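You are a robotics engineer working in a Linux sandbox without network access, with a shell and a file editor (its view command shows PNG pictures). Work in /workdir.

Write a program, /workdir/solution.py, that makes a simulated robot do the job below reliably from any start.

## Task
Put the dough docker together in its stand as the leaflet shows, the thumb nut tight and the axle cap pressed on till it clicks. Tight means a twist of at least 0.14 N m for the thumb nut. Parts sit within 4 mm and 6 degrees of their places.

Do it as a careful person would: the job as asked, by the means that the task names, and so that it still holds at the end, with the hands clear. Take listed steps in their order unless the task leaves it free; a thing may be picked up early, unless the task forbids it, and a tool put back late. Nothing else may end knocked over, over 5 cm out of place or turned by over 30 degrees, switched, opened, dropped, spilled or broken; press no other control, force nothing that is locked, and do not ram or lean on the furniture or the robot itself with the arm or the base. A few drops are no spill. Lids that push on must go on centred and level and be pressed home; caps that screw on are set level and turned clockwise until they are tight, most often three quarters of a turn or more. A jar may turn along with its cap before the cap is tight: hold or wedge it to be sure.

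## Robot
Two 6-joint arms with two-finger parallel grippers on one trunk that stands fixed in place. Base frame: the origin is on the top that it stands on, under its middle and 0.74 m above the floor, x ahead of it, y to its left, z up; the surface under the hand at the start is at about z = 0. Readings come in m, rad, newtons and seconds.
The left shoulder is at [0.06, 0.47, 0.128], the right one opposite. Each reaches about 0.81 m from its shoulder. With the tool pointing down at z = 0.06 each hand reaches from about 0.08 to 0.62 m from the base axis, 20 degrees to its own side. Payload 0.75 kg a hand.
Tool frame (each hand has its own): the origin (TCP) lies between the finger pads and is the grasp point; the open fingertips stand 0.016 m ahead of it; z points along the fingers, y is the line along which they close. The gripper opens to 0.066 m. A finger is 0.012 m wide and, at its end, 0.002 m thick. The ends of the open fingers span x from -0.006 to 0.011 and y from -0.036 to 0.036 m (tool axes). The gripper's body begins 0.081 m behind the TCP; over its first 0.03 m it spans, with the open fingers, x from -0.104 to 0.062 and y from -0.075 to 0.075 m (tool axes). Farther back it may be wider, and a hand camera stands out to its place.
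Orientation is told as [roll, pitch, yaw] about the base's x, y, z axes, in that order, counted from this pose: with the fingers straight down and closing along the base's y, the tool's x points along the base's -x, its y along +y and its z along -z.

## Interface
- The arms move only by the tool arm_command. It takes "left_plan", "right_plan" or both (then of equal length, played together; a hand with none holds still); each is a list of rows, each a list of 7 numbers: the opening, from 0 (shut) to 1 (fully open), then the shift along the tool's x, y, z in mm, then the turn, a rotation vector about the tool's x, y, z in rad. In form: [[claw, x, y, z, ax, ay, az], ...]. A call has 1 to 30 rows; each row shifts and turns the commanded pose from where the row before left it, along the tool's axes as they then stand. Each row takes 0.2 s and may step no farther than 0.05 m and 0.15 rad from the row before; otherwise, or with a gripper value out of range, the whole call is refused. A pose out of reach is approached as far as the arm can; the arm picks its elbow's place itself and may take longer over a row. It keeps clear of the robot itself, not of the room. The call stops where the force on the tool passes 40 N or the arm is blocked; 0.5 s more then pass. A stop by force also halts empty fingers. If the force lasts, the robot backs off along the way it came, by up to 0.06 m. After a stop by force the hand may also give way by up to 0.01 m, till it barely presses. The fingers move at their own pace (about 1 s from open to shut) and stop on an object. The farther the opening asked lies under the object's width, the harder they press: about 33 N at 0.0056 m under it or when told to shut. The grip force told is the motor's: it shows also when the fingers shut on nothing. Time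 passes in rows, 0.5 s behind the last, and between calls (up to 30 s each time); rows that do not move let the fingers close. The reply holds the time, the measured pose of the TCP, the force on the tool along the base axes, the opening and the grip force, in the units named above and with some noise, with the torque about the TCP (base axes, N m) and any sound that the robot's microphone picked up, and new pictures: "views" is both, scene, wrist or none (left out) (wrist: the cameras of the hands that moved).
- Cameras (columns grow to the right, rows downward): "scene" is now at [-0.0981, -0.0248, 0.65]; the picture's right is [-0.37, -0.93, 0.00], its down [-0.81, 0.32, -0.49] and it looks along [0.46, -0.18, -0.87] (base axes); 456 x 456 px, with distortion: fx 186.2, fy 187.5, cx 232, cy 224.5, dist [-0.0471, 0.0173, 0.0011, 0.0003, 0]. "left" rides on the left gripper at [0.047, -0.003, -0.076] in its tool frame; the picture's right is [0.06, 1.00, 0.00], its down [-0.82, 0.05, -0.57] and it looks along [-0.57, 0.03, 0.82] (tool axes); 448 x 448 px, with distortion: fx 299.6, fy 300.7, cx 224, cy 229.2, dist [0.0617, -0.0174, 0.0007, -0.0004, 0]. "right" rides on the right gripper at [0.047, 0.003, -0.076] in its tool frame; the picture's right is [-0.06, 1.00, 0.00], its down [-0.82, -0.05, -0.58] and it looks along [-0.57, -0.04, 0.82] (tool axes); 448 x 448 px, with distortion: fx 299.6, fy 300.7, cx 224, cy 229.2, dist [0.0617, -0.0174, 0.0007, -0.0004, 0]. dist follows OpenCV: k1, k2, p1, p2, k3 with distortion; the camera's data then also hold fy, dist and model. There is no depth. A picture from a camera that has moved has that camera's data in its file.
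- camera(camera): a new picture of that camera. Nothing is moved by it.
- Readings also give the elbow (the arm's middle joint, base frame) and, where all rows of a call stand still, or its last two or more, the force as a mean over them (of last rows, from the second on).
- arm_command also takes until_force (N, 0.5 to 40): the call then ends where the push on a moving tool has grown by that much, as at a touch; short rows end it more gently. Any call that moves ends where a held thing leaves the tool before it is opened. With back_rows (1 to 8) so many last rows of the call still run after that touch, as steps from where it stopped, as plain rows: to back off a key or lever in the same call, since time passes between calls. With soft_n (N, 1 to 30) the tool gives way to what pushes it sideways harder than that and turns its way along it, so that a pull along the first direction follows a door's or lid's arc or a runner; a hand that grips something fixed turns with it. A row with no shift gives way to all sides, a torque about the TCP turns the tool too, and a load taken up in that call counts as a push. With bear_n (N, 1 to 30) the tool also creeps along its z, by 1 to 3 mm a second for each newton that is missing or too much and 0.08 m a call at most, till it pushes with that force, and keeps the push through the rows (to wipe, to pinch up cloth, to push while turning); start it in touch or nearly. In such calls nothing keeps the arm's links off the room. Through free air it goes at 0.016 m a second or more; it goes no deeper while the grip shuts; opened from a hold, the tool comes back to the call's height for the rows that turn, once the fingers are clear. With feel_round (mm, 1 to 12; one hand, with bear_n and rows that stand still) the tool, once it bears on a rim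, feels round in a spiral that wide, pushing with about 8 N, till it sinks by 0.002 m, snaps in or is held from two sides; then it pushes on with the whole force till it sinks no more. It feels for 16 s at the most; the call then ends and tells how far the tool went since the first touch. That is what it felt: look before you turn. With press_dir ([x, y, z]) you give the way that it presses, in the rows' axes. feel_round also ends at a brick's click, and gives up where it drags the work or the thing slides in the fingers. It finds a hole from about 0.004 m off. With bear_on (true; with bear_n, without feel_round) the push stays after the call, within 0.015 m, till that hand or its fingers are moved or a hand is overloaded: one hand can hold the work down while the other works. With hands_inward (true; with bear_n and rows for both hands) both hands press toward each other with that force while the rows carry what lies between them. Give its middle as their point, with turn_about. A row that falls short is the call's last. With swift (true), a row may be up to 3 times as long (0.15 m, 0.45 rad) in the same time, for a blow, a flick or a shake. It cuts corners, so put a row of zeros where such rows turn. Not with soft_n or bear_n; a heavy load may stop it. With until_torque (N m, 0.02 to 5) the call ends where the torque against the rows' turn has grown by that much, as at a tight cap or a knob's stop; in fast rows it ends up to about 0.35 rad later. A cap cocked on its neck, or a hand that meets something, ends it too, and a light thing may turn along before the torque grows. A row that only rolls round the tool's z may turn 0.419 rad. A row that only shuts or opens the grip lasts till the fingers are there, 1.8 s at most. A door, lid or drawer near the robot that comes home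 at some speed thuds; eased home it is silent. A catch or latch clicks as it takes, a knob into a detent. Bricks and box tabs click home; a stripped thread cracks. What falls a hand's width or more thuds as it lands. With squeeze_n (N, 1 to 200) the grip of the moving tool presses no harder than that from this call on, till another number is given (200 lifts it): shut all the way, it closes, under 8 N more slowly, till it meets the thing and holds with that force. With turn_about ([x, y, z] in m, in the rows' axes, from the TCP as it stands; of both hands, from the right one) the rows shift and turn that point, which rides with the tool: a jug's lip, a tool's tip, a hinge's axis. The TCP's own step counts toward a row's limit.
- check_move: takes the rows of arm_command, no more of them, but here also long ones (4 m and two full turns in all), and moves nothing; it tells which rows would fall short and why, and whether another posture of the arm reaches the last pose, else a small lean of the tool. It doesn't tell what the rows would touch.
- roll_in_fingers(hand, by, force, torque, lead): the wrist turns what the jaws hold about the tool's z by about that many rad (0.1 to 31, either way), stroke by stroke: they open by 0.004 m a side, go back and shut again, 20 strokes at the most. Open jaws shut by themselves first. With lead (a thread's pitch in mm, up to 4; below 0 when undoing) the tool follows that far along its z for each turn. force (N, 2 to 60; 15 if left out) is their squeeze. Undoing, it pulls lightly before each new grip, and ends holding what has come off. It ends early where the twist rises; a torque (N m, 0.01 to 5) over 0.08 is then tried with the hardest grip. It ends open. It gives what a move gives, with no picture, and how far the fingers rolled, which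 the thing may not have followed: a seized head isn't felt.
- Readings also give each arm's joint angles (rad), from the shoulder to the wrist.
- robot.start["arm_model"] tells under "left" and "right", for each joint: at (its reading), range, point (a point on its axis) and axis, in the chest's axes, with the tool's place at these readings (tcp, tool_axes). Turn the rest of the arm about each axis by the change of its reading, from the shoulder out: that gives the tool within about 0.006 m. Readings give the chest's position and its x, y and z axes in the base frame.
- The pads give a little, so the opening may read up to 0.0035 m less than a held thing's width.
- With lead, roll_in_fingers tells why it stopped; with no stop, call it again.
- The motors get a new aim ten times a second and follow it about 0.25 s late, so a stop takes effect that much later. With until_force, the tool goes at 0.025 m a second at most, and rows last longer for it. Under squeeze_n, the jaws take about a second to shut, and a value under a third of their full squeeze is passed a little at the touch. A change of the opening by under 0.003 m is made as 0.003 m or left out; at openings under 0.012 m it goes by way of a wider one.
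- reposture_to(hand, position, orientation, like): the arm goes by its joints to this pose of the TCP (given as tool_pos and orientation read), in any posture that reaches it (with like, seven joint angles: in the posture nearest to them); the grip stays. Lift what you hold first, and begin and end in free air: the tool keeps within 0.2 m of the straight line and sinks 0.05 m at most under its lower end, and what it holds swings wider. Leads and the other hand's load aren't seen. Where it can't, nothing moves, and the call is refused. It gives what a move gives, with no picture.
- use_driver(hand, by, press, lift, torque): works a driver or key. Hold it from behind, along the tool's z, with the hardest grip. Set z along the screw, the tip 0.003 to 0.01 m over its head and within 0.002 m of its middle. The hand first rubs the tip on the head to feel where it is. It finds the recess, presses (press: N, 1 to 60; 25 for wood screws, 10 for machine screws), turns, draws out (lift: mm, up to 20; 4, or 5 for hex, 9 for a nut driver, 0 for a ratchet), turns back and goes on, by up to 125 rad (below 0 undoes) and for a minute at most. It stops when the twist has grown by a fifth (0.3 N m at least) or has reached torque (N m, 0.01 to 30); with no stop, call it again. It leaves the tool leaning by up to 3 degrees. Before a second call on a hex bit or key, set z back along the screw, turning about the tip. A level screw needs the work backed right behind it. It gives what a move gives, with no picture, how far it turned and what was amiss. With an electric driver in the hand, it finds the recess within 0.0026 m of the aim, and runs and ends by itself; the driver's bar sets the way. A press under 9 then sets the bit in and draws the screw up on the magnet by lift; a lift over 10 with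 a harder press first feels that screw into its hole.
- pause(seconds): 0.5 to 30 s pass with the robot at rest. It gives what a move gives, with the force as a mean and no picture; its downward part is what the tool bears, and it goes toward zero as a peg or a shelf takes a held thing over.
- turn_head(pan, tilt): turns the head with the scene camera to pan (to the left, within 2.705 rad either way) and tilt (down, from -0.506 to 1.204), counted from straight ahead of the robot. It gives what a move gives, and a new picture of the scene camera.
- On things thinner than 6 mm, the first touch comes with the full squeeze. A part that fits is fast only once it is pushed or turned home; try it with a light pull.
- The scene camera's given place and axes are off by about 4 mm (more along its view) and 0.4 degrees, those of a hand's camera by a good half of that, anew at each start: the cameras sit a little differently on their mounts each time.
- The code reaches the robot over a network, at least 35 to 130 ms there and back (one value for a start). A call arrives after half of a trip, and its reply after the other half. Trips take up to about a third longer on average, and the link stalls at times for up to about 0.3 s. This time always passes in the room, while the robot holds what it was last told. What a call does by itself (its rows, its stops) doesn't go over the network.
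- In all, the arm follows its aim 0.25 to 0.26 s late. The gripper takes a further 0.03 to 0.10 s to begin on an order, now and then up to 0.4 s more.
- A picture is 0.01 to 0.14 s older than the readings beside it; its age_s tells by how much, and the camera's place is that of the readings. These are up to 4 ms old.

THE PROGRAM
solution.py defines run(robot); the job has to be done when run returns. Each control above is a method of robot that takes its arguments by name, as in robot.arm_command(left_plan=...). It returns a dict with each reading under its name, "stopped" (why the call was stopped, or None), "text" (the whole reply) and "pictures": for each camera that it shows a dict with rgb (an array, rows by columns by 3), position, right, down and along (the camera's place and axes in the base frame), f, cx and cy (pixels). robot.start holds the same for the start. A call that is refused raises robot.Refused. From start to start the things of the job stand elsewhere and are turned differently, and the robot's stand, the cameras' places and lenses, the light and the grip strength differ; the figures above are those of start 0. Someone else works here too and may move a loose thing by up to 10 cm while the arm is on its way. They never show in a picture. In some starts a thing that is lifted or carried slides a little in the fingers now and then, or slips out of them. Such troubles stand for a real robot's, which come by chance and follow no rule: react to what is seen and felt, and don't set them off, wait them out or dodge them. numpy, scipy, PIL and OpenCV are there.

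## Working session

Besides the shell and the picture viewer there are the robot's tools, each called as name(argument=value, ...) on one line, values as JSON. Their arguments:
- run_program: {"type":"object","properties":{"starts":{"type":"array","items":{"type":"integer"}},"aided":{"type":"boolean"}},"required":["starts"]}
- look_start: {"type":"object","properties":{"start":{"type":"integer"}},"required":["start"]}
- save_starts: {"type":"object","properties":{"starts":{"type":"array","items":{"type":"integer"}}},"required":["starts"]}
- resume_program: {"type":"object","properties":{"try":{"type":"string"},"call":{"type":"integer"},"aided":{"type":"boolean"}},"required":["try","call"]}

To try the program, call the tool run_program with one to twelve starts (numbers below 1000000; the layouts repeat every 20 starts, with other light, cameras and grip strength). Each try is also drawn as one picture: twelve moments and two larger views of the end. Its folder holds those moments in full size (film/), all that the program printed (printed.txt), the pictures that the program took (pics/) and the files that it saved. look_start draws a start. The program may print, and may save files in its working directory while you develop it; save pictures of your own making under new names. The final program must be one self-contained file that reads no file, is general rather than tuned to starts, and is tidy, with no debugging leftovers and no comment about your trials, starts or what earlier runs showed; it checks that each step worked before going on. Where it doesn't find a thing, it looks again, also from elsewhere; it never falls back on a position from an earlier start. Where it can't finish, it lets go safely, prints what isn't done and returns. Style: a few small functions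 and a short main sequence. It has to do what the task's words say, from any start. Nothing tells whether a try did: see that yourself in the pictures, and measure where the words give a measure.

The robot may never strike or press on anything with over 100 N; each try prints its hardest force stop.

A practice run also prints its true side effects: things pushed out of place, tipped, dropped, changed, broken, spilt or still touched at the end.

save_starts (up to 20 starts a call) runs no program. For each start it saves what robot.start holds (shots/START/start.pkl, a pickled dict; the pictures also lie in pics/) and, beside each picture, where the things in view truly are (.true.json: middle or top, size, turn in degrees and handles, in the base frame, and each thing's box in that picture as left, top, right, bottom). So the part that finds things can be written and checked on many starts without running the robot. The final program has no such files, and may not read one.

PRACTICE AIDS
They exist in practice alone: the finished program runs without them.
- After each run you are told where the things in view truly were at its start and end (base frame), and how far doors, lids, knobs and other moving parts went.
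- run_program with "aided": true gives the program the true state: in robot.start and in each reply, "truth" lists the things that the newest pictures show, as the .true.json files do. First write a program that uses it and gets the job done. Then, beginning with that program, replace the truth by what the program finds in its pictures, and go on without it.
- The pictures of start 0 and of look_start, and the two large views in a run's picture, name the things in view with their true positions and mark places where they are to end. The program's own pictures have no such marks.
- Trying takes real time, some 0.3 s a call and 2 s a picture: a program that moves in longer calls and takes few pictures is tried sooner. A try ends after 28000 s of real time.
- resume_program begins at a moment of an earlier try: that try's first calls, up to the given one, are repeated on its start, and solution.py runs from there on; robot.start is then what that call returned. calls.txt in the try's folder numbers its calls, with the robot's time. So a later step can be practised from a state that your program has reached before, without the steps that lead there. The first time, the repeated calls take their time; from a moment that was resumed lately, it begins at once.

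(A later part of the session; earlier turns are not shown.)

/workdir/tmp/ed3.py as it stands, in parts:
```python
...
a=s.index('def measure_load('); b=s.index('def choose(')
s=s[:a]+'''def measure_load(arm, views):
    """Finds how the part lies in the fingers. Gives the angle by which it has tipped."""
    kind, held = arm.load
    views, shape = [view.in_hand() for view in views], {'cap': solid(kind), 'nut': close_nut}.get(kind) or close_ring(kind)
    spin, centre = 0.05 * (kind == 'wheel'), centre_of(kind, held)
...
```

run_program(starts=[170,171,172,173,174,175,176,177,178,179])

```text
start 170: the program ran to its end; ended at 1821 s after 899 calls; force stops 0; side effects: none; picture: runs/045_start170/film.png
truly, at the start (base frame, m): docker frame middle [0.319, -0.054, 0.024], turned -90.0 degrees; end disc middle [0.26, -0.25, 0.025], turned -90.0 degrees; pin wheel middle [0.145, 0.212, 0.026], turned -90.0 degrees; spacer middle [0.135, -0.255, 0.025], turned -90.0 degrees; pin wheel middle [0.145, 0.122, 0.026], turned -90.0 degrees; spacer middle [0.135, -0.318, 0.025], turned -90.0 degrees; pin wheel middle [0.235, 0.212, 0.026], turned -90.0 degrees; spacer middle [0.195, -0.255, 0.025], turned -90.0 degrees; pin wheel middle [0.235, 0.122, 0.026], turned -90.0 degrees; spacer middle [0.195, -0.318, 0.025], turned -90.0 degrees; pin wheel middle [0.315, 0.167, 0.026], turned -90.0 degrees; end disc middle [0.26, -0.322, 0.025], turned -90.0 degrees; thumb nut middle [0.338, -0.266, 0.019], turned -46.0 degrees; axle cap middle [0.44, -0.216, 0.01], turned -21.0 degrees; docker stand middle [0.17, -0.08, 0.064], turned -90.0 degrees
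truly, at the end (base frame, m): docker frame middle [0.169, -0.093, 0.11], turned -90.0 degrees; end disc middle [0.168, -0.003, 0.16], turned -163.0 degrees; pin wheel middle [0.17, -0.003, 0.062], turned -180.0 degrees; pin wheel middle [0.169, -0.004, 0.105], turned -72.0 degrees; pin wheel middle [0.169, -0.004, 0.084], turned -108.0 degrees; pin wheel middle [0.169, -0.004, 0.127], turned -72.0 degrees; pin wheel middle [0.168, -0.003, 0.149], turned -108.0 degrees; thumb nut middle [0.169, -0.003, 0.174], turned -7.0 degrees; axle cap middle [0.168, -0.003, 0.195], turned -153.0 degrees; docker stand middle [0.17, -0.079, 0.064], turned -90.0 degrees; docker drying board middle [0.255, -0.05, 0.014], turned -90.0 degrees
Trouble: the cap is not where it was

start 171: the program ran to its end; ended at 1559 s after 798 calls; force stops 0; side effects: none; picture: runs/045_start171/film.png
truly, at the start (base frame, m): docker frame middle [0.319, -0.054, 0.024], turned -90.0 degrees; end disc middle [0.26, -0.25, 0.025], turned -90.0 degrees; pin wheel middle [0.145, 0.212, 0.026], turned -90.0 degrees; spacer middle [0.135, -0.255, 0.025], turned -90.0 degrees; pin wheel middle [0.145, 0.122, 0.026], turned -90.0 degrees; spacer middle [0.135, -0.318, 0.025], turned -90.0 degrees; pin wheel middle [0.235, 0.212, 0.026], turned -90.0 degrees; spacer middle [0.195, -0.255, 0.025], turned -90.0 degrees; pin wheel middle [0.235, 0.122, 0.026], turned -90.0 degrees; spacer middle [0.195, -0.318, 0.025], turned -90.0 degrees; pin wheel middle [0.315, 0.167, 0.026], turned -90.0 degrees; end disc middle [0.26, -0.322, 0.025], turned -90.0 degrees; thumb nut middle [0.34, -0.193, 0.019], turned -107.0 degrees; axle cap middle [0.38, -0.358, 0.021], turned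 158.0 degrees; docker stand middle [0.17, -0.08, 0.064], turned -90.0 degrees; dough docker leaflet middle [0.538, -0.084, 0.133], turned -91.0 degrees
truly, at the end (base frame, m): docker frame middle [0.17, -0.094, 0.11], turned -91.0 degrees; end disc middle [0.17, -0.005, 0.16], turned -162.0 degrees; pin wheel middle [0.171, -0.005, 0.062], turned -71.0 degrees; pin wheel middle [0.17, -0.005, 0.105], turned -71.0 degrees; pin wheel middle [0.171, -0.005, 0.084], turned -108.0 degrees; pin wheel middle [0.17, -0.005, 0.127], turned -74.0 degrees; pin wheel middle [0.17, -0.005, 0.149], turned -72.0 degrees; thumb nut middle [0.171, -0.005, 0.174], turned -79.0 degrees; axle cap middle [0.171, -0.005, 0.195], turned -130.0 degrees; docker stand middle [0.17, -0.08, 0.064], turned -90.0 degrees; docker drying board middle [0.255, -0.05, 0.014], turned -90.0 degrees; dough docker leaflet middle [0.538, -0.084, 0.133], turned -91.0 degrees

start 172: the program ran to its end; ended at 1557 s after 810 calls; force stops 0; side effects: none; picture: runs/045_start172/film.png
truly, at the start (base frame, m): docker frame middle [0.369, -0.054, 0.024], turned -90.0 degrees; end disc middle [0.31, -0.25, 0.025], turned -90.0 degrees; pin wheel middle [0.195, 0.212, 0.026], turned -90.0 degrees; spacer middle [0.185, -0.255, 0.025], turned -90.0 degrees; pin wheel middle [0.195, 0.122, 0.026], turned -90.0 degrees; spacer middle [0.185, -0.318, 0.025], turned -90.0 degrees; pin wheel middle [0.285, 0.212, 0.026], turned -90.0 degrees; spacer middle [0.245, -0.255, 0.025], turned -90.0 degrees; pin wheel middle [0.285, 0.122, 0.026], turned -90.0 degrees; spacer middle [0.245, -0.318, 0.025], turned -90.0 degrees; pin wheel middle [0.365, 0.167, 0.026], turned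 -90.0 degrees; end disc middle [0.31, -0.322, 0.025], turned -90.0 degrees; thumb nut middle [0.369, -0.22, 0.019], turned -144.0 degrees; axle cap middle [0.416, -0.327, 0.021], turned 45.0 degrees; docker drying board middle [0.305, -0.05, 0.014], turned -90.0 degrees; docker stand middle [0.22, -0.08, 0.064], turned -90.0 degrees
truly, at the end (base frame, m): docker frame middle [0.22, -0.094, 0.11], turned -91.0 degrees; end disc middle [0.221, -0.005, 0.16], turned -164.0 degrees; pin wheel middle [0.22, -0.005, 0.062], turned -37.0 degrees; pin wheel middle [0.221, -0.005, 0.105], turned -73.0 degrees; pin wheel middle [0.22, -0.005, 0.084], turned -107.0 degrees; pin wheel middle [0.221, -0.005, 0.127], turned -73.0 degrees; pin wheel middle [0.221, -0.005, 0.149], turned 179.0 degrees; thumb nut middle [0.221, -0.005, 0.174], turned -68.0 degrees; axle cap middle [0.221, -0.005, 0.195], turned -135.0 degrees; docker stand middle [0.22, -0.079, 0.064], turned -90.0 degrees; docker drying board middle [0.305, -0.05, 0.014], turned -90.0 degrees

start 173: the program ran to its end; ended at 1580 s after 811 calls; force stops 0; side effects: none; picture: runs/045_start173/film.png
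truly, at the start (base frame, m): docker frame middle [0.319, -0.054, 0.024], turned -90.0 degrees; end disc middle [0.26, -0.25, 0.025], turned -90.0 degrees; pin wheel middle [0.145, 0.212, 0.026], turned -90.0 degrees; spacer middle [0.135, -0.255, 0.025], turned -90.0 degrees; pin wheel middle [0.145, 0.122, 0.026], turned -90.0 degrees; spacer middle [0.135, -0.318, 0.025], turned -90.0 degrees; pin wheel middle [0.235, 0.212, 0.026], turned -90.0 degrees; spacer middle [0.195, -0.255, 0.025], turned -90.0 degrees; pin wheel middle [0.235, 0.122, 0.026], turned -90.0 degrees; spacer middle [0.195, -0.318, 0.025], turned -90.0 degrees; pin wheel middle [0.315, 0.167, 0.026], turned -90.0 degrees; end disc middle [0.26, -0.322, 0.025], turned -90.0 degrees; thumb nut middle [0.239, -0.188, 0.019], turned 21.0 degrees; axle cap middle [0.303, -0.297, 0.021], turned 16.0 degrees; docker stand middle [0.17, -0.08, 0.064], turned -90.0 degrees
truly, at the end (base frame, m): docker frame middle [0.17, -0.094, 0.11], turned -91.0 degrees; end disc middle [0.171, -0.005, 0.16], turned -90.0 degrees; pin wheel middle [0.171, -0.005, 0.062], turned -179.0 degrees; pin wheel middle [0.171, -0.005, 0.105], turned -72.0 degrees; pin wheel middle [0.171, -0.005, 0.084], turned -107.0 degrees; pin wheel middle [0.171, -0.005, 0.127], turned -72.0 degrees; pin wheel middle [0.171, -0.005, 0.149], turned 73.0 degrees; thumb nut middle [0.171, -0.005, 0.174], turned -9.0 degrees; axle cap middle [0.171, -0.005, 0.195], turned 53.0 degrees; docker stand middle [0.17, -0.08, 0.064], turned -90.0 degrees; docker drying board middle [0.255, -0.05, 0.014], turned -90.0 degrees

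start 174: the program ran to its end; ended at 1509 s after 770 calls; force stops 0; side effects: none; picture: runs/045_start174/film.png
truly, at the start (base frame, m): docker frame middle [0.369, -0.104, 0.024], turned -90.0 degrees; end disc middle [0.31, -0.3, 0.025], turned -90.0 degrees; pin wheel middle [0.195, 0.162, 0.026], turned -90.0 degrees; spacer middle [0.185, -0.305, 0.025], turned -90.0 degrees; pin wheel middle [0.195, 0.072, 0.026], turned -90.0 degrees; spacer middle [0.185, -0.368, 0.025], turned -90.0 degrees; pin wheel middle [0.285, 0.162, 0.026], turned -90.0 degrees; spacer middle [0.245, -0.305, 0.025], turned -90.0 degrees; pin wheel middle [0.285, 0.072, 0.026], turned -90.0 degrees; spacer middle [0.245, -0.368, 0.025], turned -90.0 degrees; pin wheel middle [0.365, 0.117, 0.026], turned -90.0 degrees; end disc middle [0.31, -0.372, 0.025], turned -90.0 degrees; thumb nut middle [0.394, -0.234, 0.019], turned 41.0 degrees; axle cap middle [0.325, -0.429, 0.009], turned 3.0 degrees; docker stand middle [0.22, -0.13, 0.064], turned -90.0 degrees; docker drying board middle [0.305, -0.1, 0.014], turned -90.0 degrees
truly, at the end (base frame, m): docker frame middle [0.219, -0.145, 0.11], turned -90.0 degrees; end disc middle [0.218, -0.055, 0.16], turned -161.0 degrees; pin wheel middle [0.22, -0.056, 0.062], turned -35.0 degrees; pin wheel middle [0.219, -0.055, 0.105], turned -36.0 degrees; pin wheel middle [0.22, -0.056, 0.084], turned -108.0 degrees; pin wheel middle [0.218, -0.056, 0.127], turned -37.0 degrees; pin wheel middle [0.218, -0.056, 0.149], turned 180.0 degrees; thumb nut middle [0.218, -0.056, 0.174], turned 84.0 degrees; axle cap middle [0.217, -0.056, 0.195], turned -149.0 degrees; docker stand middle [0.22, -0.13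, 0.064], turned -90.0 degrees; docker drying board middle [0.305, -0.1, 0.014], turned -90.0 degrees

start 175: the program ran to its end; ended at 2630 s after 1162 calls; force stops 0; side effects: none; picture: runs/045_start175/film.png
truly, at the start (base frame, m): docker frame middle [0.319, -0.054, 0.024], turned -90.0 degrees; end disc middle [0.26, -0.25, 0.025], turned -90.0 degrees; pin wheel middle [0.145, 0.212, 0.026], turned -90.0 degrees; spacer middle [0.135, -0.255, 0.025], turned -90.0 degrees; pin wheel middle [0.145, 0.122, 0.026], turned -90.0 degrees; spacer middle [0.135, -0.318, 0.025], turned -90.0 degrees; pin wheel middle [0.235, 0.212, 0.026], turned -90.0 degrees; spacer middle [0.195, -0.255, 0.025], turned -90.0 degrees; pin wheel middle [0.235, 0.122, 0.026], turned -90.0 degrees; spacer middle [0.195, -0.318, 0.025], turned -90.0 degrees; pin wheel middle [0.315, 0.167, 0.026], turned -90.0 degrees; end disc middle [0.26, -0.322, 0.025], turned -90.0 degrees; thumb nut middle [0.265, -0.194, 0.019], turned -164.0 degrees; axle cap middle [0.344, -0.358, 0.021], turned -21.0 degrees
truly, at the end (base frame, m): docker frame middle [0.171, -0.095, 0.11], turned -91.0 degrees; end disc middle [0.172, -0.006, 0.16], turned -53.0 degrees; pin wheel middle [0.171, -0.005, 0.062], turned -73.0 degrees; pin wheel middle [0.172, -0.006, 0.105], turned -71.0 degrees; pin wheel middle [0.171, -0.005, 0.084], turned 180.0 degrees; pin wheel middle [0.172, -0.006, 0.127], turned -75.0 degrees; pin wheel middle [0.172, -0.006, 0.149], turned -1.0 degrees; thumb nut middle [0.172, -0.006, 0.174], turned 127.0 degrees; axle cap middle [0.173, -0.006, 0.195], turned 15.0 degrees; docker stand middle [0.17, -0.08, 0.064], turned -90.0 degrees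; docker drying board middle [0.255, -0.05, 0.014], turned -90.0 degrees
Trouble: stopped in row 8 (left hand): the held thing left the tool
Trouble: a wheel is not to be seen
Trouble: a wheel is not to be seen
Trouble: a wheel is not to be seen
Trouble: the fingers have missed the wheel
Trouble: the wheel is not where it was
Trouble: stopped in row 6 (left hand): the held thing left the tool

start 176: the program ran to its end; ended at 1614 s after 799 calls; force stops 0; side effects: none; picture: runs/045_start176/film.png
truly, at the start (base frame, m): docker frame middle [0.319, -0.054, 0.024], turned -90.0 degrees; end disc middle [0.26, -0.25, 0.025], turned -90.0 degrees; pin wheel middle [0.145, 0.212, 0.026], turned -90.0 degrees; spacer middle [0.135, -0.255, 0.025], turned -90.0 degrees; pin wheel middle [0.145, 0.122, 0.026], turned -90.0 degrees; spacer middle [0.135, -0.318, 0.025], turned -90.0 degrees; pin wheel middle [0.235, 0.212, 0.026], turned -90.0 degrees; spacer middle [0.195, -0.255, 0.025], turned -90.0 degrees; pin wheel middle [0.235, 0.122, 0.026], turned -90.0 degrees; spacer middle [0.195, -0.318, 0.025], turned -90.0 degrees; pin wheel middle [0.315, 0.167, 0.026], turned -90.0 degrees; end disc middle [0.26, -0.322, 0.025], turned -90.0 degrees; thumb nut middle [0.318, -0.2, 0.019], turned -117.0 degrees; axle cap middle [0.346, -0.348, 0.021], turned -132.0 degrees; docker stand middle [0.17, -0.08, 0.064], turned -90.0 degrees
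truly, at the end (base frame, m): docker frame middle [0.169, -0.095, 0.11], turned -90.0 degrees; end disc middle [0.169, -0.006, 0.16], turned -162.0 degrees; pin wheel middle [0.17, -0.006, 0.062], turned -178.0 degrees; pin wheel middle [0.169, -0.006, 0.105], turned -70.0 degrees; pin wheel middle [0.169, -0.006, 0.084], turned -109.0 degrees; pin wheel middle [0.169, -0.006, 0.127], turned -72.0 degrees; pin wheel middle [0.169, -0.006, 0.149], turned 73.0 degrees; thumb nut middle [0.169, -0.006, 0.174], turned 113.0 degrees; axle cap middle [0.168, -0.006, 0.195], turned -95.0 degrees; docker stand middle [0.17, -0.08, 0.064], turned -90.0 degrees; docker drying board middle [0.255, -0.05, 0.014], turned -90.0 degrees

start 177: the program ran to its end; ended at 1574 s after 787 calls; force stops 0; side effects: none; picture: runs/045_start177/film.png
truly, at the start (base frame, m): docker frame middle [0.319, -0.054, 0.024], turned -90.0 degrees; end disc middle [0.26, -0.25, 0.025], turned -90.0 degrees; pin wheel middle [0.145, 0.212, 0.026], turned -90.0 degrees; spacer middle [0.135, -0.255, 0.025], turned -90.0 degrees; pin wheel middle [0.145, 0.122, 0.026], turned -90.0 degrees; spacer middle [0.135, -0.318, 0.025], turned -90.0 degrees; pin wheel middle [0.235, 0.212, 0.026], turned -90.0 degrees; spacer middle [0.195, -0.255, 0.025], turned -90.0 degrees; pin wheel middle [0.235, 0.122, 0.026], turned -90.0 degrees; spacer middle [0.195, -0.318, 0.025], turned -90.0 degrees; pin wheel middle [0.315, 0.167, 0.026], turned -90.0 degrees; end disc middle [0.26, -0.322, 0.025], turned -90.0 degrees; thumb nut middle [0.399, -0.185, 0.019], turned 125.0 degrees; axle cap middle [0.37, -0.335, 0.021], turned -19.0 degrees; docker stand middle [0.17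, -0.08, 0.064], turned -90.0 degrees; docker drying board middle [0.255, -0.05, 0.014], turned -90.0 degrees
truly, at the end (base frame, m): docker frame middle [0.169, -0.093, 0.11], turned -90.0 degrees; end disc middle [0.169, -0.005, 0.16], turned -163.0 degrees; pin wheel middle [0.17, -0.005, 0.062], turned -69.0 degrees; pin wheel middle [0.17, -0.005, 0.105], turned -72.0 degrees; pin wheel middle [0.169, -0.004, 0.084], turned -108.0 degrees; pin wheel middle [0.169, -0.005, 0.127], turned -73.0 degrees; pin wheel middle [0.169, -0.005, 0.149], turned 71.0 degrees; thumb nut middle [0.17, -0.004, 0.174], turned 82.0 degrees; axle cap middle [0.169, -0.004, 0.195], turned -162.0 degrees; docker stand middle [0.17, -0.08, 0.064], turned -90.0 degrees; docker drying board middle [0.255, -0.05, 0.014], turned -90.0 degrees

start 178: the program ran to its end; ended at 1466 s after 759 calls; force stops 0; side effects: none; picture: runs/045_start178/film.png
truly, at the start (base frame, m): docker frame middle [0.319, -0.054, 0.024], turned -90.0 degrees; end disc middle [0.26, -0.25, 0.025], turned -90.0 degrees; pin wheel middle [0.145, 0.212, 0.026], turned -90.0 degrees; spacer middle [0.135, -0.255, 0.025], turned -90.0 degrees; pin wheel middle [0.145, 0.122, 0.026], turned -90.0 degrees; spacer middle [0.135, -0.318, 0.025], turned -90.0 degrees; pin wheel middle [0.235, 0.212, 0.026], turned -90.0 degrees; spacer middle [0.195, -0.255, 0.025], turned -90.0 degrees; pin wheel middle [0.235, 0.122, 0.026], turned -90.0 degrees; spacer middle [0.195, -0.318, 0.025], turned -90.0 degrees; pin wheel middle [0.315, 0.167, 0.026], turned -90.0 degrees; end disc middle [0.26, -0.322, 0.025], turned -90.0 degrees; thumb nut middle [0.406, -0.268, 0.019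], turned 18.0 degrees; axle cap middle [0.372, -0.317, 0.021], turned 124.0 degrees; docker stand middle [0.17, -0.08, 0.064], turned -90.0 degrees; docker drying board middle [0.255, -0.05, 0.014], turned -90.0 degrees
truly, at the end (base frame, m): docker frame middle [0.17, -0.095, 0.11], turned -91.0 degrees; end disc middle [0.172, -0.005, 0.16], turned -163.0 degrees; pin wheel middle [0.171, -0.006, 0.062], turned -72.0 degrees; pin wheel middle [0.171, -0.006, 0.105], turned -72.0 degrees; pin wheel middle [0.171, -0.006, 0.084], turned -107.0 degrees; pin wheel middle [0.172, -0.006, 0.127], turned -72.0 degrees; pin wheel middle [0.172, -0.005, 0.149], turned 73.0 degrees; thumb nut middle [0.172, -0.006, 0.174], turned 81.0 degrees; axle cap middle [0.172, -0.006, 0.195], turned 126.0 degrees; docker stand middle [0.17, -0.08, 0.064], turned -90.0 degrees; docker drying board middle [0.255, -0.05, 0.014], turned -90.0 degrees

start 179: the program ran to its end; ended at 1858 s after 950 calls; force stops 0; side effects: none; picture: runs/045_start179/film.png
truly, at the start (base frame, m): docker frame middle [0.319, -0.054, 0.024], turned -90.0 degrees; end disc middle [0.26, -0.25, 0.025], turned -90.0 degrees; pin wheel middle [0.145, 0.212, 0.026], turned -90.0 degrees; spacer middle [0.135, -0.255, 0.025], turned -90.0 degrees; pin wheel middle [0.145, 0.122, 0.026], turned -90.0 degrees; spacer middle [0.135, -0.318, 0.025], turned -90.0 degrees; pin wheel middle [0.235, 0.212, 0.026], turned -90.0 degrees; spacer middle [0.195, -0.255, 0.025], turned -90.0 degrees; pin wheel middle [0.235, 0.122, 0.026], turned -90.0 degrees; spacer middle [0.195, -0.318, 0.025], turned -90.0 degrees; pin wheel middle [0.315, 0.167, 0.026], turned -90.0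 degrees; end disc middle [0.26, -0.322, 0.025], turned -90.0 degrees; thumb nut middle [0.398, -0.26, 0.019], turned 25.0 degrees; axle cap middle [0.209, -0.357, 0.021], turned -119.0 degrees; docker stand middle [0.17, -0.08, 0.064], turned -90.0 degrees; docker drying board middle [0.255, -0.05, 0.014], turned -90.0 degrees
truly, at the end (base frame, m): docker frame middle [0.17, -0.093, 0.11], turned -91.0 degrees; end disc middle [0.172, -0.004, 0.16], turned -127.0 degrees; pin wheel middle [0.171, -0.004, 0.062], turned -177.0 degrees; pin wheel middle [0.171, -0.004, 0.105], turned -34.0 degrees; pin wheel middle [0.171, -0.004, 0.084], turned -107.0 degrees; spacer middle [0.171, -0.004, 0.138], turned -167.0 degrees; pin wheel middle [0.171, -0.004, 0.127], turned -71.0 degrees; pin wheel middle [0.171, -0.003, 0.149], turned -178.0 degrees; thumb nut middle [0.171, -0.004, 0.174], turned 64.0 degrees; axle cap middle [0.171, -0.004, 0.195], turned 96.0 degrees; docker stand middle [0.17, -0.079, 0.064], turned -90.0 degrees; docker drying board middle [0.255, -0.05, 0.014], turned -90.0 degrees
Trouble: the fingers have missed the wheel
Trouble: the wheel does not go onto the axle
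```

View /workdir/runs/045_start175/film.png

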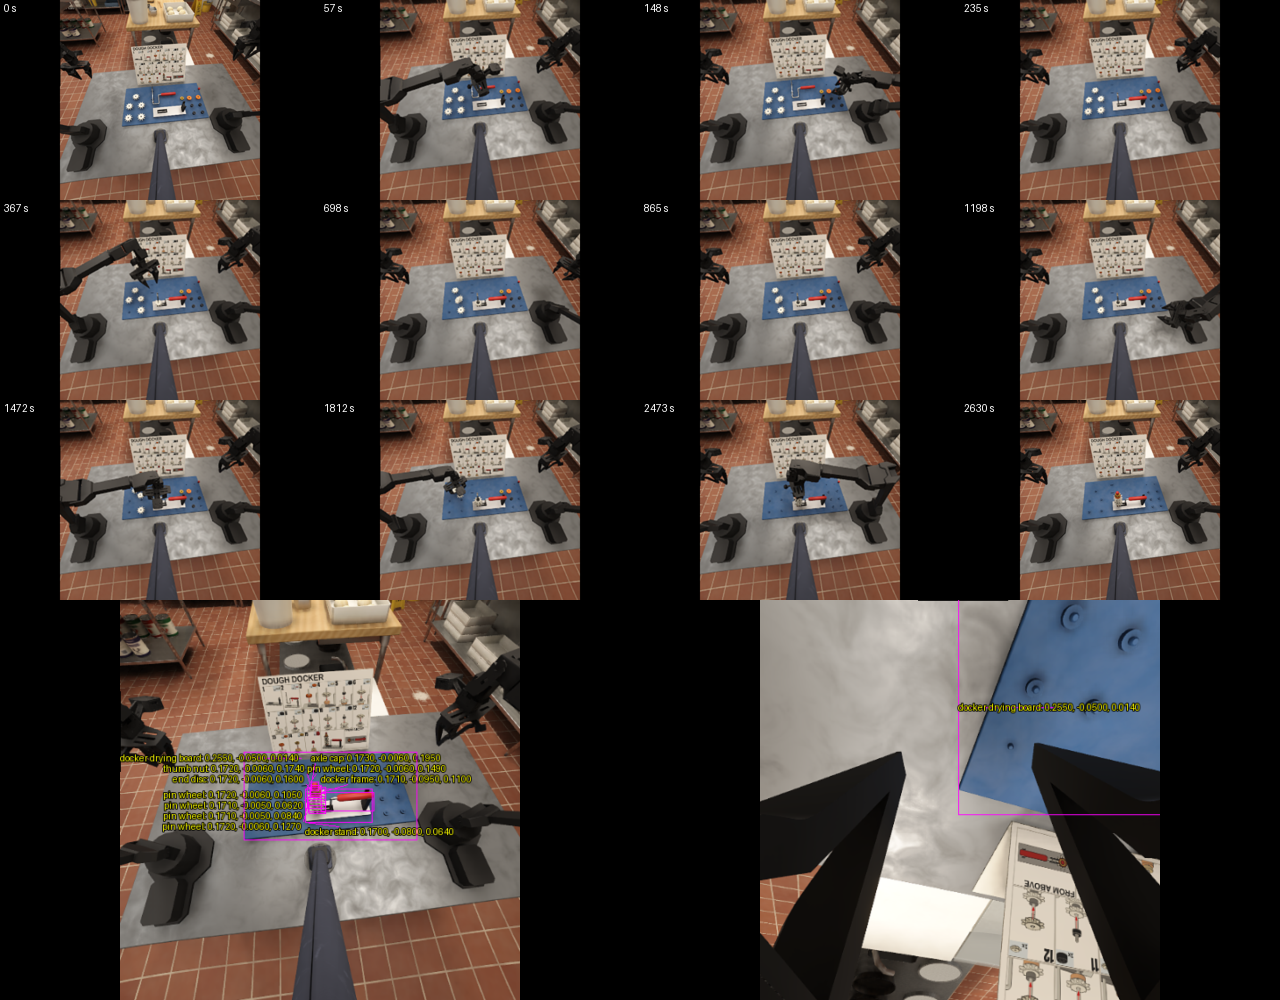

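```bash
cd /workdir; ls runs/045_start175 runs/045_start175/film; ls runs/045_start175/pics | wc -l; ls runs/045_start175/pics | head -3; wc -l runs/045_start175/calls.txt; grep -n "left the tool\|thud" runs/045_start175/calls.txt | cut -c1-250; sed -n 1,5p runs/045_start175/calls.txt | cut -c1-250
```

```text
runs/045_start175:
calls.txt
film
film.png
pics
printed.txt
solution.py

runs/045_start175/film:
00_0s.png
01_57s.png
02_148s.png
03_235s.png
04_367s.png
05_698s.png
06_865s.png
07_1198s.png
08_1472s.png
09_1812s.png
10_2473s.png
11_2630s.png
576
000_left.json
000_left.png
000_right.json
1162 runs/045_start175/calls.txt
1 2.2 s arm_command
2 4.3 s arm_command
3 5.4 s turn_head
4 9.8 s arm_command
5 10.6 s arm_command
```

```bash
cd /workdir && ls runs/045_start175/pics/*.png | sed 's/.*\///' | tr '\n' ' ' | cut -c1-2500; echo; cat runs/045_start175/pics/040_left.json 2>/dev/null | head -c 900; ls runs/045_start175/pics/*.json | sed -n 60p | xargs cat | head -c 900; echo; awk 'NR>1{d=$2-p; if(d>12) print $0, d} {p=$2}' runs/045_start175/calls.txt | head -50
```

```text
000_left.png 000_right.png 000_scene.png 003_scene.png 005_left.png 008_left.png 011_left.png 015_left.png 018_left.png 022_left.png 025_left.png 028_left.png 030_left.png 033_left.png 037_right.png 040_right.png 042_right.png 046_right.png 048_right.png 053_right.png 056_right.png 059_right.png 061_right.png 064_right.png 067_right.png 069_right.png 071_right.png 074_right.png 076_right.png 079_right.png 081_right.png 083_right.png 087_right.png 1005_right.png 1007_right.png 100_left.png 1014_right.png 1016_right.png 102_left.png 108_left.png 111_left.png 113_right.png 1193_right.png 1195_right.png 1198_right.png 1208_right.png 1211_right.png 1213_right.png 1221_right.png 1223_right.png 1231_right.png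 1233_right.png 127_left.png 129_left.png 134_right.png 145_right.png 148_right.png 150_right.png 158_right.png 160_right.png 167_right.png 169_right.png 174_left.png 185_left.png 188_left.png 190_left.png 198_left.png 200_left.png 206_left.png 209_left.png 213_right.png 224_right.png 227_right.png 229_right.png 237_right.png 239_right.png 247_right.png 249_right.png 253_left.png 264_left.png 273_right.png 275_right.png 279_left.png 281_left.png 286_right.png 289_left.png 291_left.png 293_left.png 295_left.png 297_left.png 300_left.png 303_left.png 306_left.png 309_left.png 312_right.png 314_right.png 317_right.png 320_right.png 322_right.png 325_right.png 327_right.png 330_right.png 334_left.png 337_left.png 340_right.png 343_right.png 345_right.png 347_right.png 350_right.png 354_right.png 358_right.png 360_right.png 364_left.png 366_left.png 369_left.png 371_left.png 373_left.png 378_right.png 380_right.png 383_right.png 385_right.png 387_right.png 389_right.png 391_right.png 394_right.png 396_right.png 398_right.png 403_left.png 405_left.png 407_left.png 410_right.png 412_right.png 417_left.png 419_left.png 422_right.png 424_right.png 426_right.png 428_right.png 432_right.png 435_right.png 439_right.png 441_right.png 444_left.png 446_left.png 448_left.png 451_left.png 455_right.png 457_right.png 459_right.png 462_left.png 464_left.png 466_left.png 468_left.png 472_right.png 474_right.png 476_right.png 478_right.png 482_left.png 485_right.png 488_right.png 491_right.png 494_left.png 496_left.png 500_right.png 502_right.png 505_right.png 507_right.png 512_right.png 515_left.png 517_left.png 520_right.png 522_right.png 524_right.png 529_right.png 531_right.png 533_right.png 535_right.png 537_right.png 539_right.png 541_right.png 544_right.png 547_right.png 5

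{"position": [0.183, -0.0122, 0.2845], "right": [0.971, 0.2253, -0.0801], "down": [0.2352, -0.9602, 0.1505], "along": [-0.0429, -0.165, -0.9854], "f": 299.6, "cx": 224.0, "cy": 229.2, "fy": 300.7, "dist": [0.0617, -0.0174, 0.0007, -0.0004, 0], "model": "radial", "age_s": 0.1}
```

```bash
cd /workdir && python3 - <<'E'
import cv2,numpy as np
names=['264_left','279_left','281_left','289_left','291_left','293_left','295_left','297_left','300_left','303_left','306_left','309_left']
ims=[cv2.imread(f'runs/045_start175/pics/{n}.png') for n in names]
for i,n in zip(ims,names): cv2.putText(i,n,(5,15),0,.5,(0,255,255))
cv2.imwrite('tmp/a.png',np.vstack([np.hstack(ims[i:i+4]) for i in range(0,12,4)]))
E
ls runs/045_start175/pics/*.png | sed 's/.*\///;s/.png//' | sort -n | awk -F_ '$1>544 && $1<720' | tr '\n' ' '
```

```text
547_right 552_right 554_right 557_left 560_left 564_left 566_left 568_left 570_left 573_left 575_left 577_left 579_left 582_left 585_left 599_right 601_right 606_left 608_left 610_left 612_left 616_left 626_left 629_left 631_left 638_left 640_left 648_left 650_left 655_right 665_right 668_right 670_right 677_right 679_right 685_right 688_right 692_left 702_left 705_left 707_left 714_left 716_left 
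```

View /workdir/tmp/a.png

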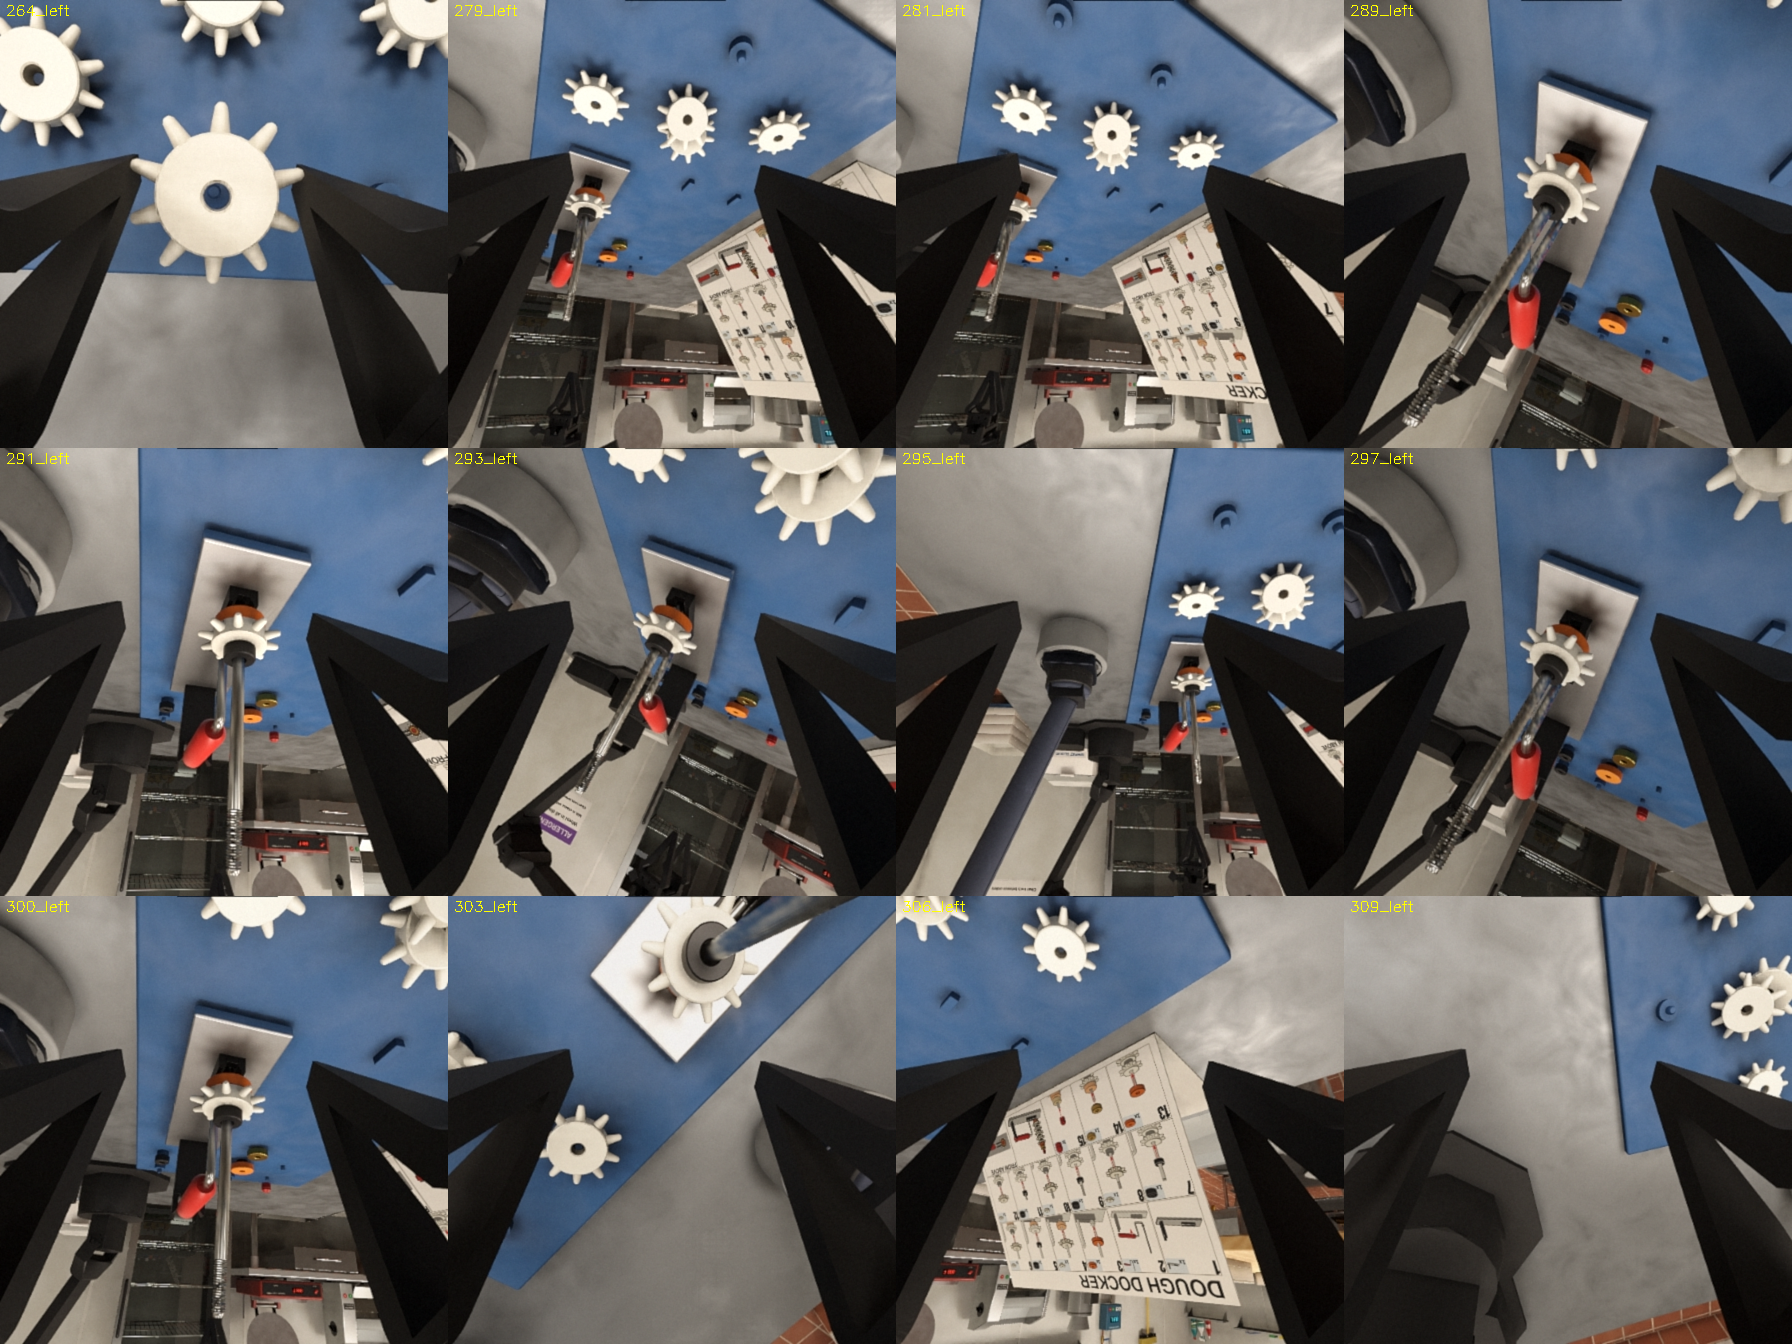

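```bash
cd /workdir; cp -r src src_ctx10; cat dev/full.py; echo -----; cat tmp/nof.py; echo -----; cat dev/log.py; ls dev tmp/*.py | tr '\n' ' '
```

```text
_persist = persist
def persist(bench, step, *arguments):
    if FAULTS['on'] and step in (seat_frame, add_part) and FAULTS['rng'].random() < (FAULTS['frame'] if step is seat_frame else FAULTS['part']):
        FAULTS['count'] = int(FAULTS['rng'].choice([2, 3, 3, 4]))
    r = _persist(bench, step, *arguments)
    FAULTS['count'] = 0
    if step is not Bench.park: bench.robot.mark({'add_part': 'ring%d' % len(bench.stack), 'seat_frame': 'frame'}.get(step.__name__, step.__name__), bench)
    if step is Bench.find_parts: FAULTS['on'] = FAULTS['use'] and all(p.R[2, 2] > .99 for k, p in bench.loose if k == 'cap')
    return r
FAULTS = dict(use=True, on=False, count=0, frame=.7, part=.15)
_send = Arm.send
def send(self, rows, **options):
    if FAULTS['count'] and self.load and len(rows) >= 5 and not options:
        FAULTS['count'] -= 1
        if not FAULTS['count']:
            _send(self, rows[:max(1, int(len(rows) * FAULTS['rng'].uniform(.2, 1)))])
            print('FORCED DROP', self.load[0], desc(self.pose()))
            self.claw = min(1, (self.gap + .008) / FULL_GAP); _send(self, [np.zeros(6)] * 3)
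            self.claw, self.load = 0, None; _send(self, [np.zeros(6)] * 2)
            raise Failed('forced drop')
    return _send(self, rows, **options)
Arm.send = send
def breakaway(bench):
    arm = bench.by_reach(bench.frame.p)[0]; take_nut(bench, arm, 0); out = []
    for _ in range(14):
        arm.send([[0, 0, 0, 0, 0, -0.02]])
        out.append('%.2f:%.2f' % (arm.q[5], np.mean([-arm.pose().R[:, 2] @ arm.send([np.zeros(6)])[arm.name + '_ft_torque'] for _ in range(3)])))
    print('BREAKAWAY', ' '.join(out)); rise(bench, arm)
def run(robot):
    FAULTS['rng'] = np.random.default_rng(int(abs(sum(robot.start['left_tool_pos']) + 3 * sum(robot.start['right_tool_pos']) + 7 * sum(robot.start['left_ft_force'])) * 1e4))
    robot, bench = begin(robot)
    try:
        steps = [(Bench.survey,), (Bench.find_parts,), (seat_frame,)] + [(add_part, k) for k in ORDER] + [(set_upright,)]
        if STATE: steps = steps[(3 + len(bench.stack) if bench.frame and bench.frame.R[2, 2] > .9 else 1):]
        try:
            for s in steps: persist(bench, *s)
            print('ALL DONE')
            if BREAK: breakaway(bench)
        except Failed:
            print('NOT DONE', s)
        for arm in bench.arms: persist(bench, Bench.park, arm)
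    except Exception:
        print(traceback.format_exc()[-900:])
    robot.save()
    print(' ' * 2100 + '.')
BREAK = False
-----
FAULTS['use']=False
-----

import pickle, traceback, base64, time
np.set_printoptions(precision=4, suppress=True, linewidth=200)
class Spy:
    def __init__(s, robot):
        s._r = robot; s.start = robot.start; s.Refused = robot.Refused; s.log = [('start', {}, robot.start)]; s.marks = {}
    def __getattr__(s, name):
        def f(**k):
            t0 = time.time(); r = getattr(s._r, name)(**k); s.log.append((name, k, r)); r['real'] = (t0, time.time())
            if r.get('stopped'): print('  [%d] stopped:' % (len(s.log) - 1), r['stopped'][:100])
            for l in r['text'].split('\n'):
                if not l.startswith(('left_', 'right_', 'chest', 'head pan', 'time', 'left joints allow', 'right joints allow', 'stops so far')) and l.strip() and l not in (r.get('stopped') or ''):
                    print('  [%d]' % (len(s.log) - 1), l[:150])
            return r
        return f
    def mark(s, name, bench):
        s.marks[name] = (len(s.log) - 1, pack(bench)); print('mark', name, len(s.log) - 1, 't=%.0f' % s.log[-1][2].get('time', 0))
    def save(s, extra=None): pickle.dump((s.log, (s.marks, extra)), open('log.pkl', 'wb'))
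def flat(o):
    if isinstance(o, Pose): return ('Pose', o.p.copy(), o.R.copy())
    if isinstance(o, (list, tuple)): return type(o)(flat(x) for x in o)
    if isinstance(o, dict): return {k: flat(v) for k, v in o.items()}
    return o.copy() if isinstance(o, np.ndarray) else o
def unflat(o):
    if isinstance(o, tuple) and len(o) == 3 and isinstance(o[0], str) and o[0] == 'Pose': return Pose(o[1], o[2])
    if isinstance(o, (list, tuple)): return type(o)(unflat(x) for x in o)
    if isinstance(o, dict): return {k: unflat(v) for k, v in o.items()}
    return o
def pack(bench):
    return flat(({k: v for k, v in vars(bench).items() if k not in ('robot', 'arms', 'left', 'right')},
                 [{k: v for k, v in vars(a).items() if k not in ('robot', 'reply')} for a in bench.arms]))
def unpack(robot, state):
    b, arms = unflat(state); bench = Bench.__new__(Bench); vars(bench).update(b); bench.robot = robot
    bench.arms = bench.left, bench.right = Arm.__new__(Arm), Arm.__new__(Arm)
    for a, d in zip(bench.arms, arms):
        a.gains = np.ones(3); vars(a).update(d); a.robot = robot; a.reply = robot.start
    return bench
STATE = None
def begin(robot):
    robot = Spy(robot)
    return robot, unpack(robot, pickle.loads(base64.b64decode(STATE))) if STATE else Bench(robot)
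def desc(p): return '%s %s' % ((p.p * 1000).round(1), np.degrees(turn_of(p.R)).round(1))
tmp/S_old.py tmp/a.py tmp/a1.py tmp/a2.py tmp/a3.py tmp/a4.py tmp/a5.py tmp/a6.py tmp/a7.py tmp/a8.py tmp/a9.py tmp/aim.py tmp/aim2.py tmp/aim3.py tmp/b.py tmp/b1.py tmp/b2.py tmp/b3.py tmp/b4.py tmp/b5.py tmp/b6.py tmp/b7.py tmp/b8.py tmp/b9.py tmp/bd.py tmp/brk.py tmp/c1.py tmp/c2.py tmp/c3.py tmp/c4.py tmp/c5.py tmp/c6.py tmp/c66.py tmp/c70.py tmp/cal.py tmp/cap.py tmp/dims.py tmp/ed.py tmp/ed1.py tmp/ed2.py tmp/ed3.py tmp/f62.py tmp/fing.py tmp/fing2.py tmp/fr.py tmp/fr2.py tmp/fs.py tmp/jam.py tmp/kfit.py tmp/kfit2.py tmp/kfit3.py tmp/lag.py tmp/lag2.py tmp/lf.py tmp/nof.py tmp/obs.py tmp/own.py tmp/plan.py tmp/sr.py tmp/sr2.py tmp/state.py tmp/t1.py tmp/t2.py tmp/views.py tmp/w1.py tmp/w2.py tmp/w3.py tmp/w4.py tmp/w5.py tmp/w6.py tmp/w62.py tmp/w64.py tmp/w7.py  dev: L.py S.py aim.py crop.py data.py e1.py e10.py e11.py e12.py e2.py e3.py e4.py e5.py e6.py e7.py e8.py e9.py final.sh full.py kin.py lib0.py lib1.py loads.py log.py mk.sh mont.py names.py state.py sub.py sum.sh trace.py vis.py vis2.py 
```

```bash
cd /workdir && grep -n "def locate" -A36 src/g_job.py
```

```text
200:    def locate(self, kind, near):
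201-        """Looks closely at a place and notes the part that lies there, if any."""
202-        views = []
203-        for arm in self.by_reach(near):
204-            views += self.look_round(arm, near, 0.13, 3 - len(views), self.round, screens=self.screens()) if len(views) < 2 else []
205-        if len(views) < 2:
206-            return None
207-        pose, share = part_in(views, kind, near)
208-        centre = centre_of(kind, pose)
209-        print(' locate', kind, (near * 1000).round(), desc(pose), 'share %.2f colour %.2f' % (share, coloured(views, kind, pose)), len(views))  # dbg
210-        known = self.on_axle(centre) or any(norm(centre - centre_of(*part)) < 0.008 for part in self.loose)
211-        if share < 0.45 or known or behind_leaflet(self.leaflet, centre):
212-            return None
213-        self.loose.append((kind, pose))
214-        return pose
215-
216-    def search(self, kind):
217-        """Looks for a part that is not yet known."""
218-        tried = []
219-        for view, target in self.sweep(self.board @ [0.12, -0.22, 0] if self.last_seen is None else self.last_seen, 0.2):
220-            view = view.without(self.screens())
221-            for spot in spots(view, kind, BOARD_TOP + HEIGHT[kind], target, 0.16)[:6]:
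222-                if not behind_leaflet(self.leaflet, spot) and all(norm(spot - other) > 0.012 for other in tried):
223-                    if part_in([view], kind, spot)[1] > max(0.6 - 0.05 * self.round, 0.4):
224-                        tried.append(spot)
225-                        if self.locate(kind, spot):
226-                            return
227-        raise Failed(f'a {kind} is not to be seen')
228-
229-    def find_parts(self):
230-        for kind in ORDER[len(self.stack):]:
231-            while sum(other == kind for other, _ in self.loose) < ORDER[len(self.stack):].count(kind):
232-                self.search(kind)
```

```bash
cd /workdir; grep -n "screens\|find_parts\|on_peg\|\.locate\|\.search(" src/*.py | cut -c1-190
```

```text
src/g_job.py:51:    def screens(self):
src/g_job.py:115:    def look_at(self, arm, target, height, lean, spin, sway, screens=np.zeros((0, 4))):
src/g_job.py:121:        if q is None or in_the_way(screens, target, goal.p + lens) or clearance(arm, q, self.obstacles(arm)) < 0.022:
src/g_job.py:124:        return arm.look().without(screens)
src/g_job.py:204:            views += self.look_round(arm, near, 0.13, 3 - len(views), self.round, screens=self.screens()) if len(views) < 2 else []
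src/g_job.py:220:            view = view.without(self.screens())
src/g_job.py:225:                        if self.locate(kind, spot):
src/g_job.py:229:    def find_parts(self):
src/g_job.py:232:                self.search(kind)
src/i_hands.py:47:def on_peg(kind, pose):
src/i_hands.py:58:        cost = 0.8 * abs(lean - RING_LEAN * on_peg(kind, pose)) if lean in arm.leans else 3 + abs(wrap(lean))
src/i_hands.py:96:    poses.sort(key=lambda pose: on_peg(kind, pose) + norm(pose.p - bench.by_reach(pose.p)[0].shoulder))
src/j_axle.py:79:        bench.find_parts()
src/k_main.py:46:    steps = [('surveying the board', Bench.survey), ('finding the parts', Bench.find_parts), ('seating the frame', seat_frame)]
```

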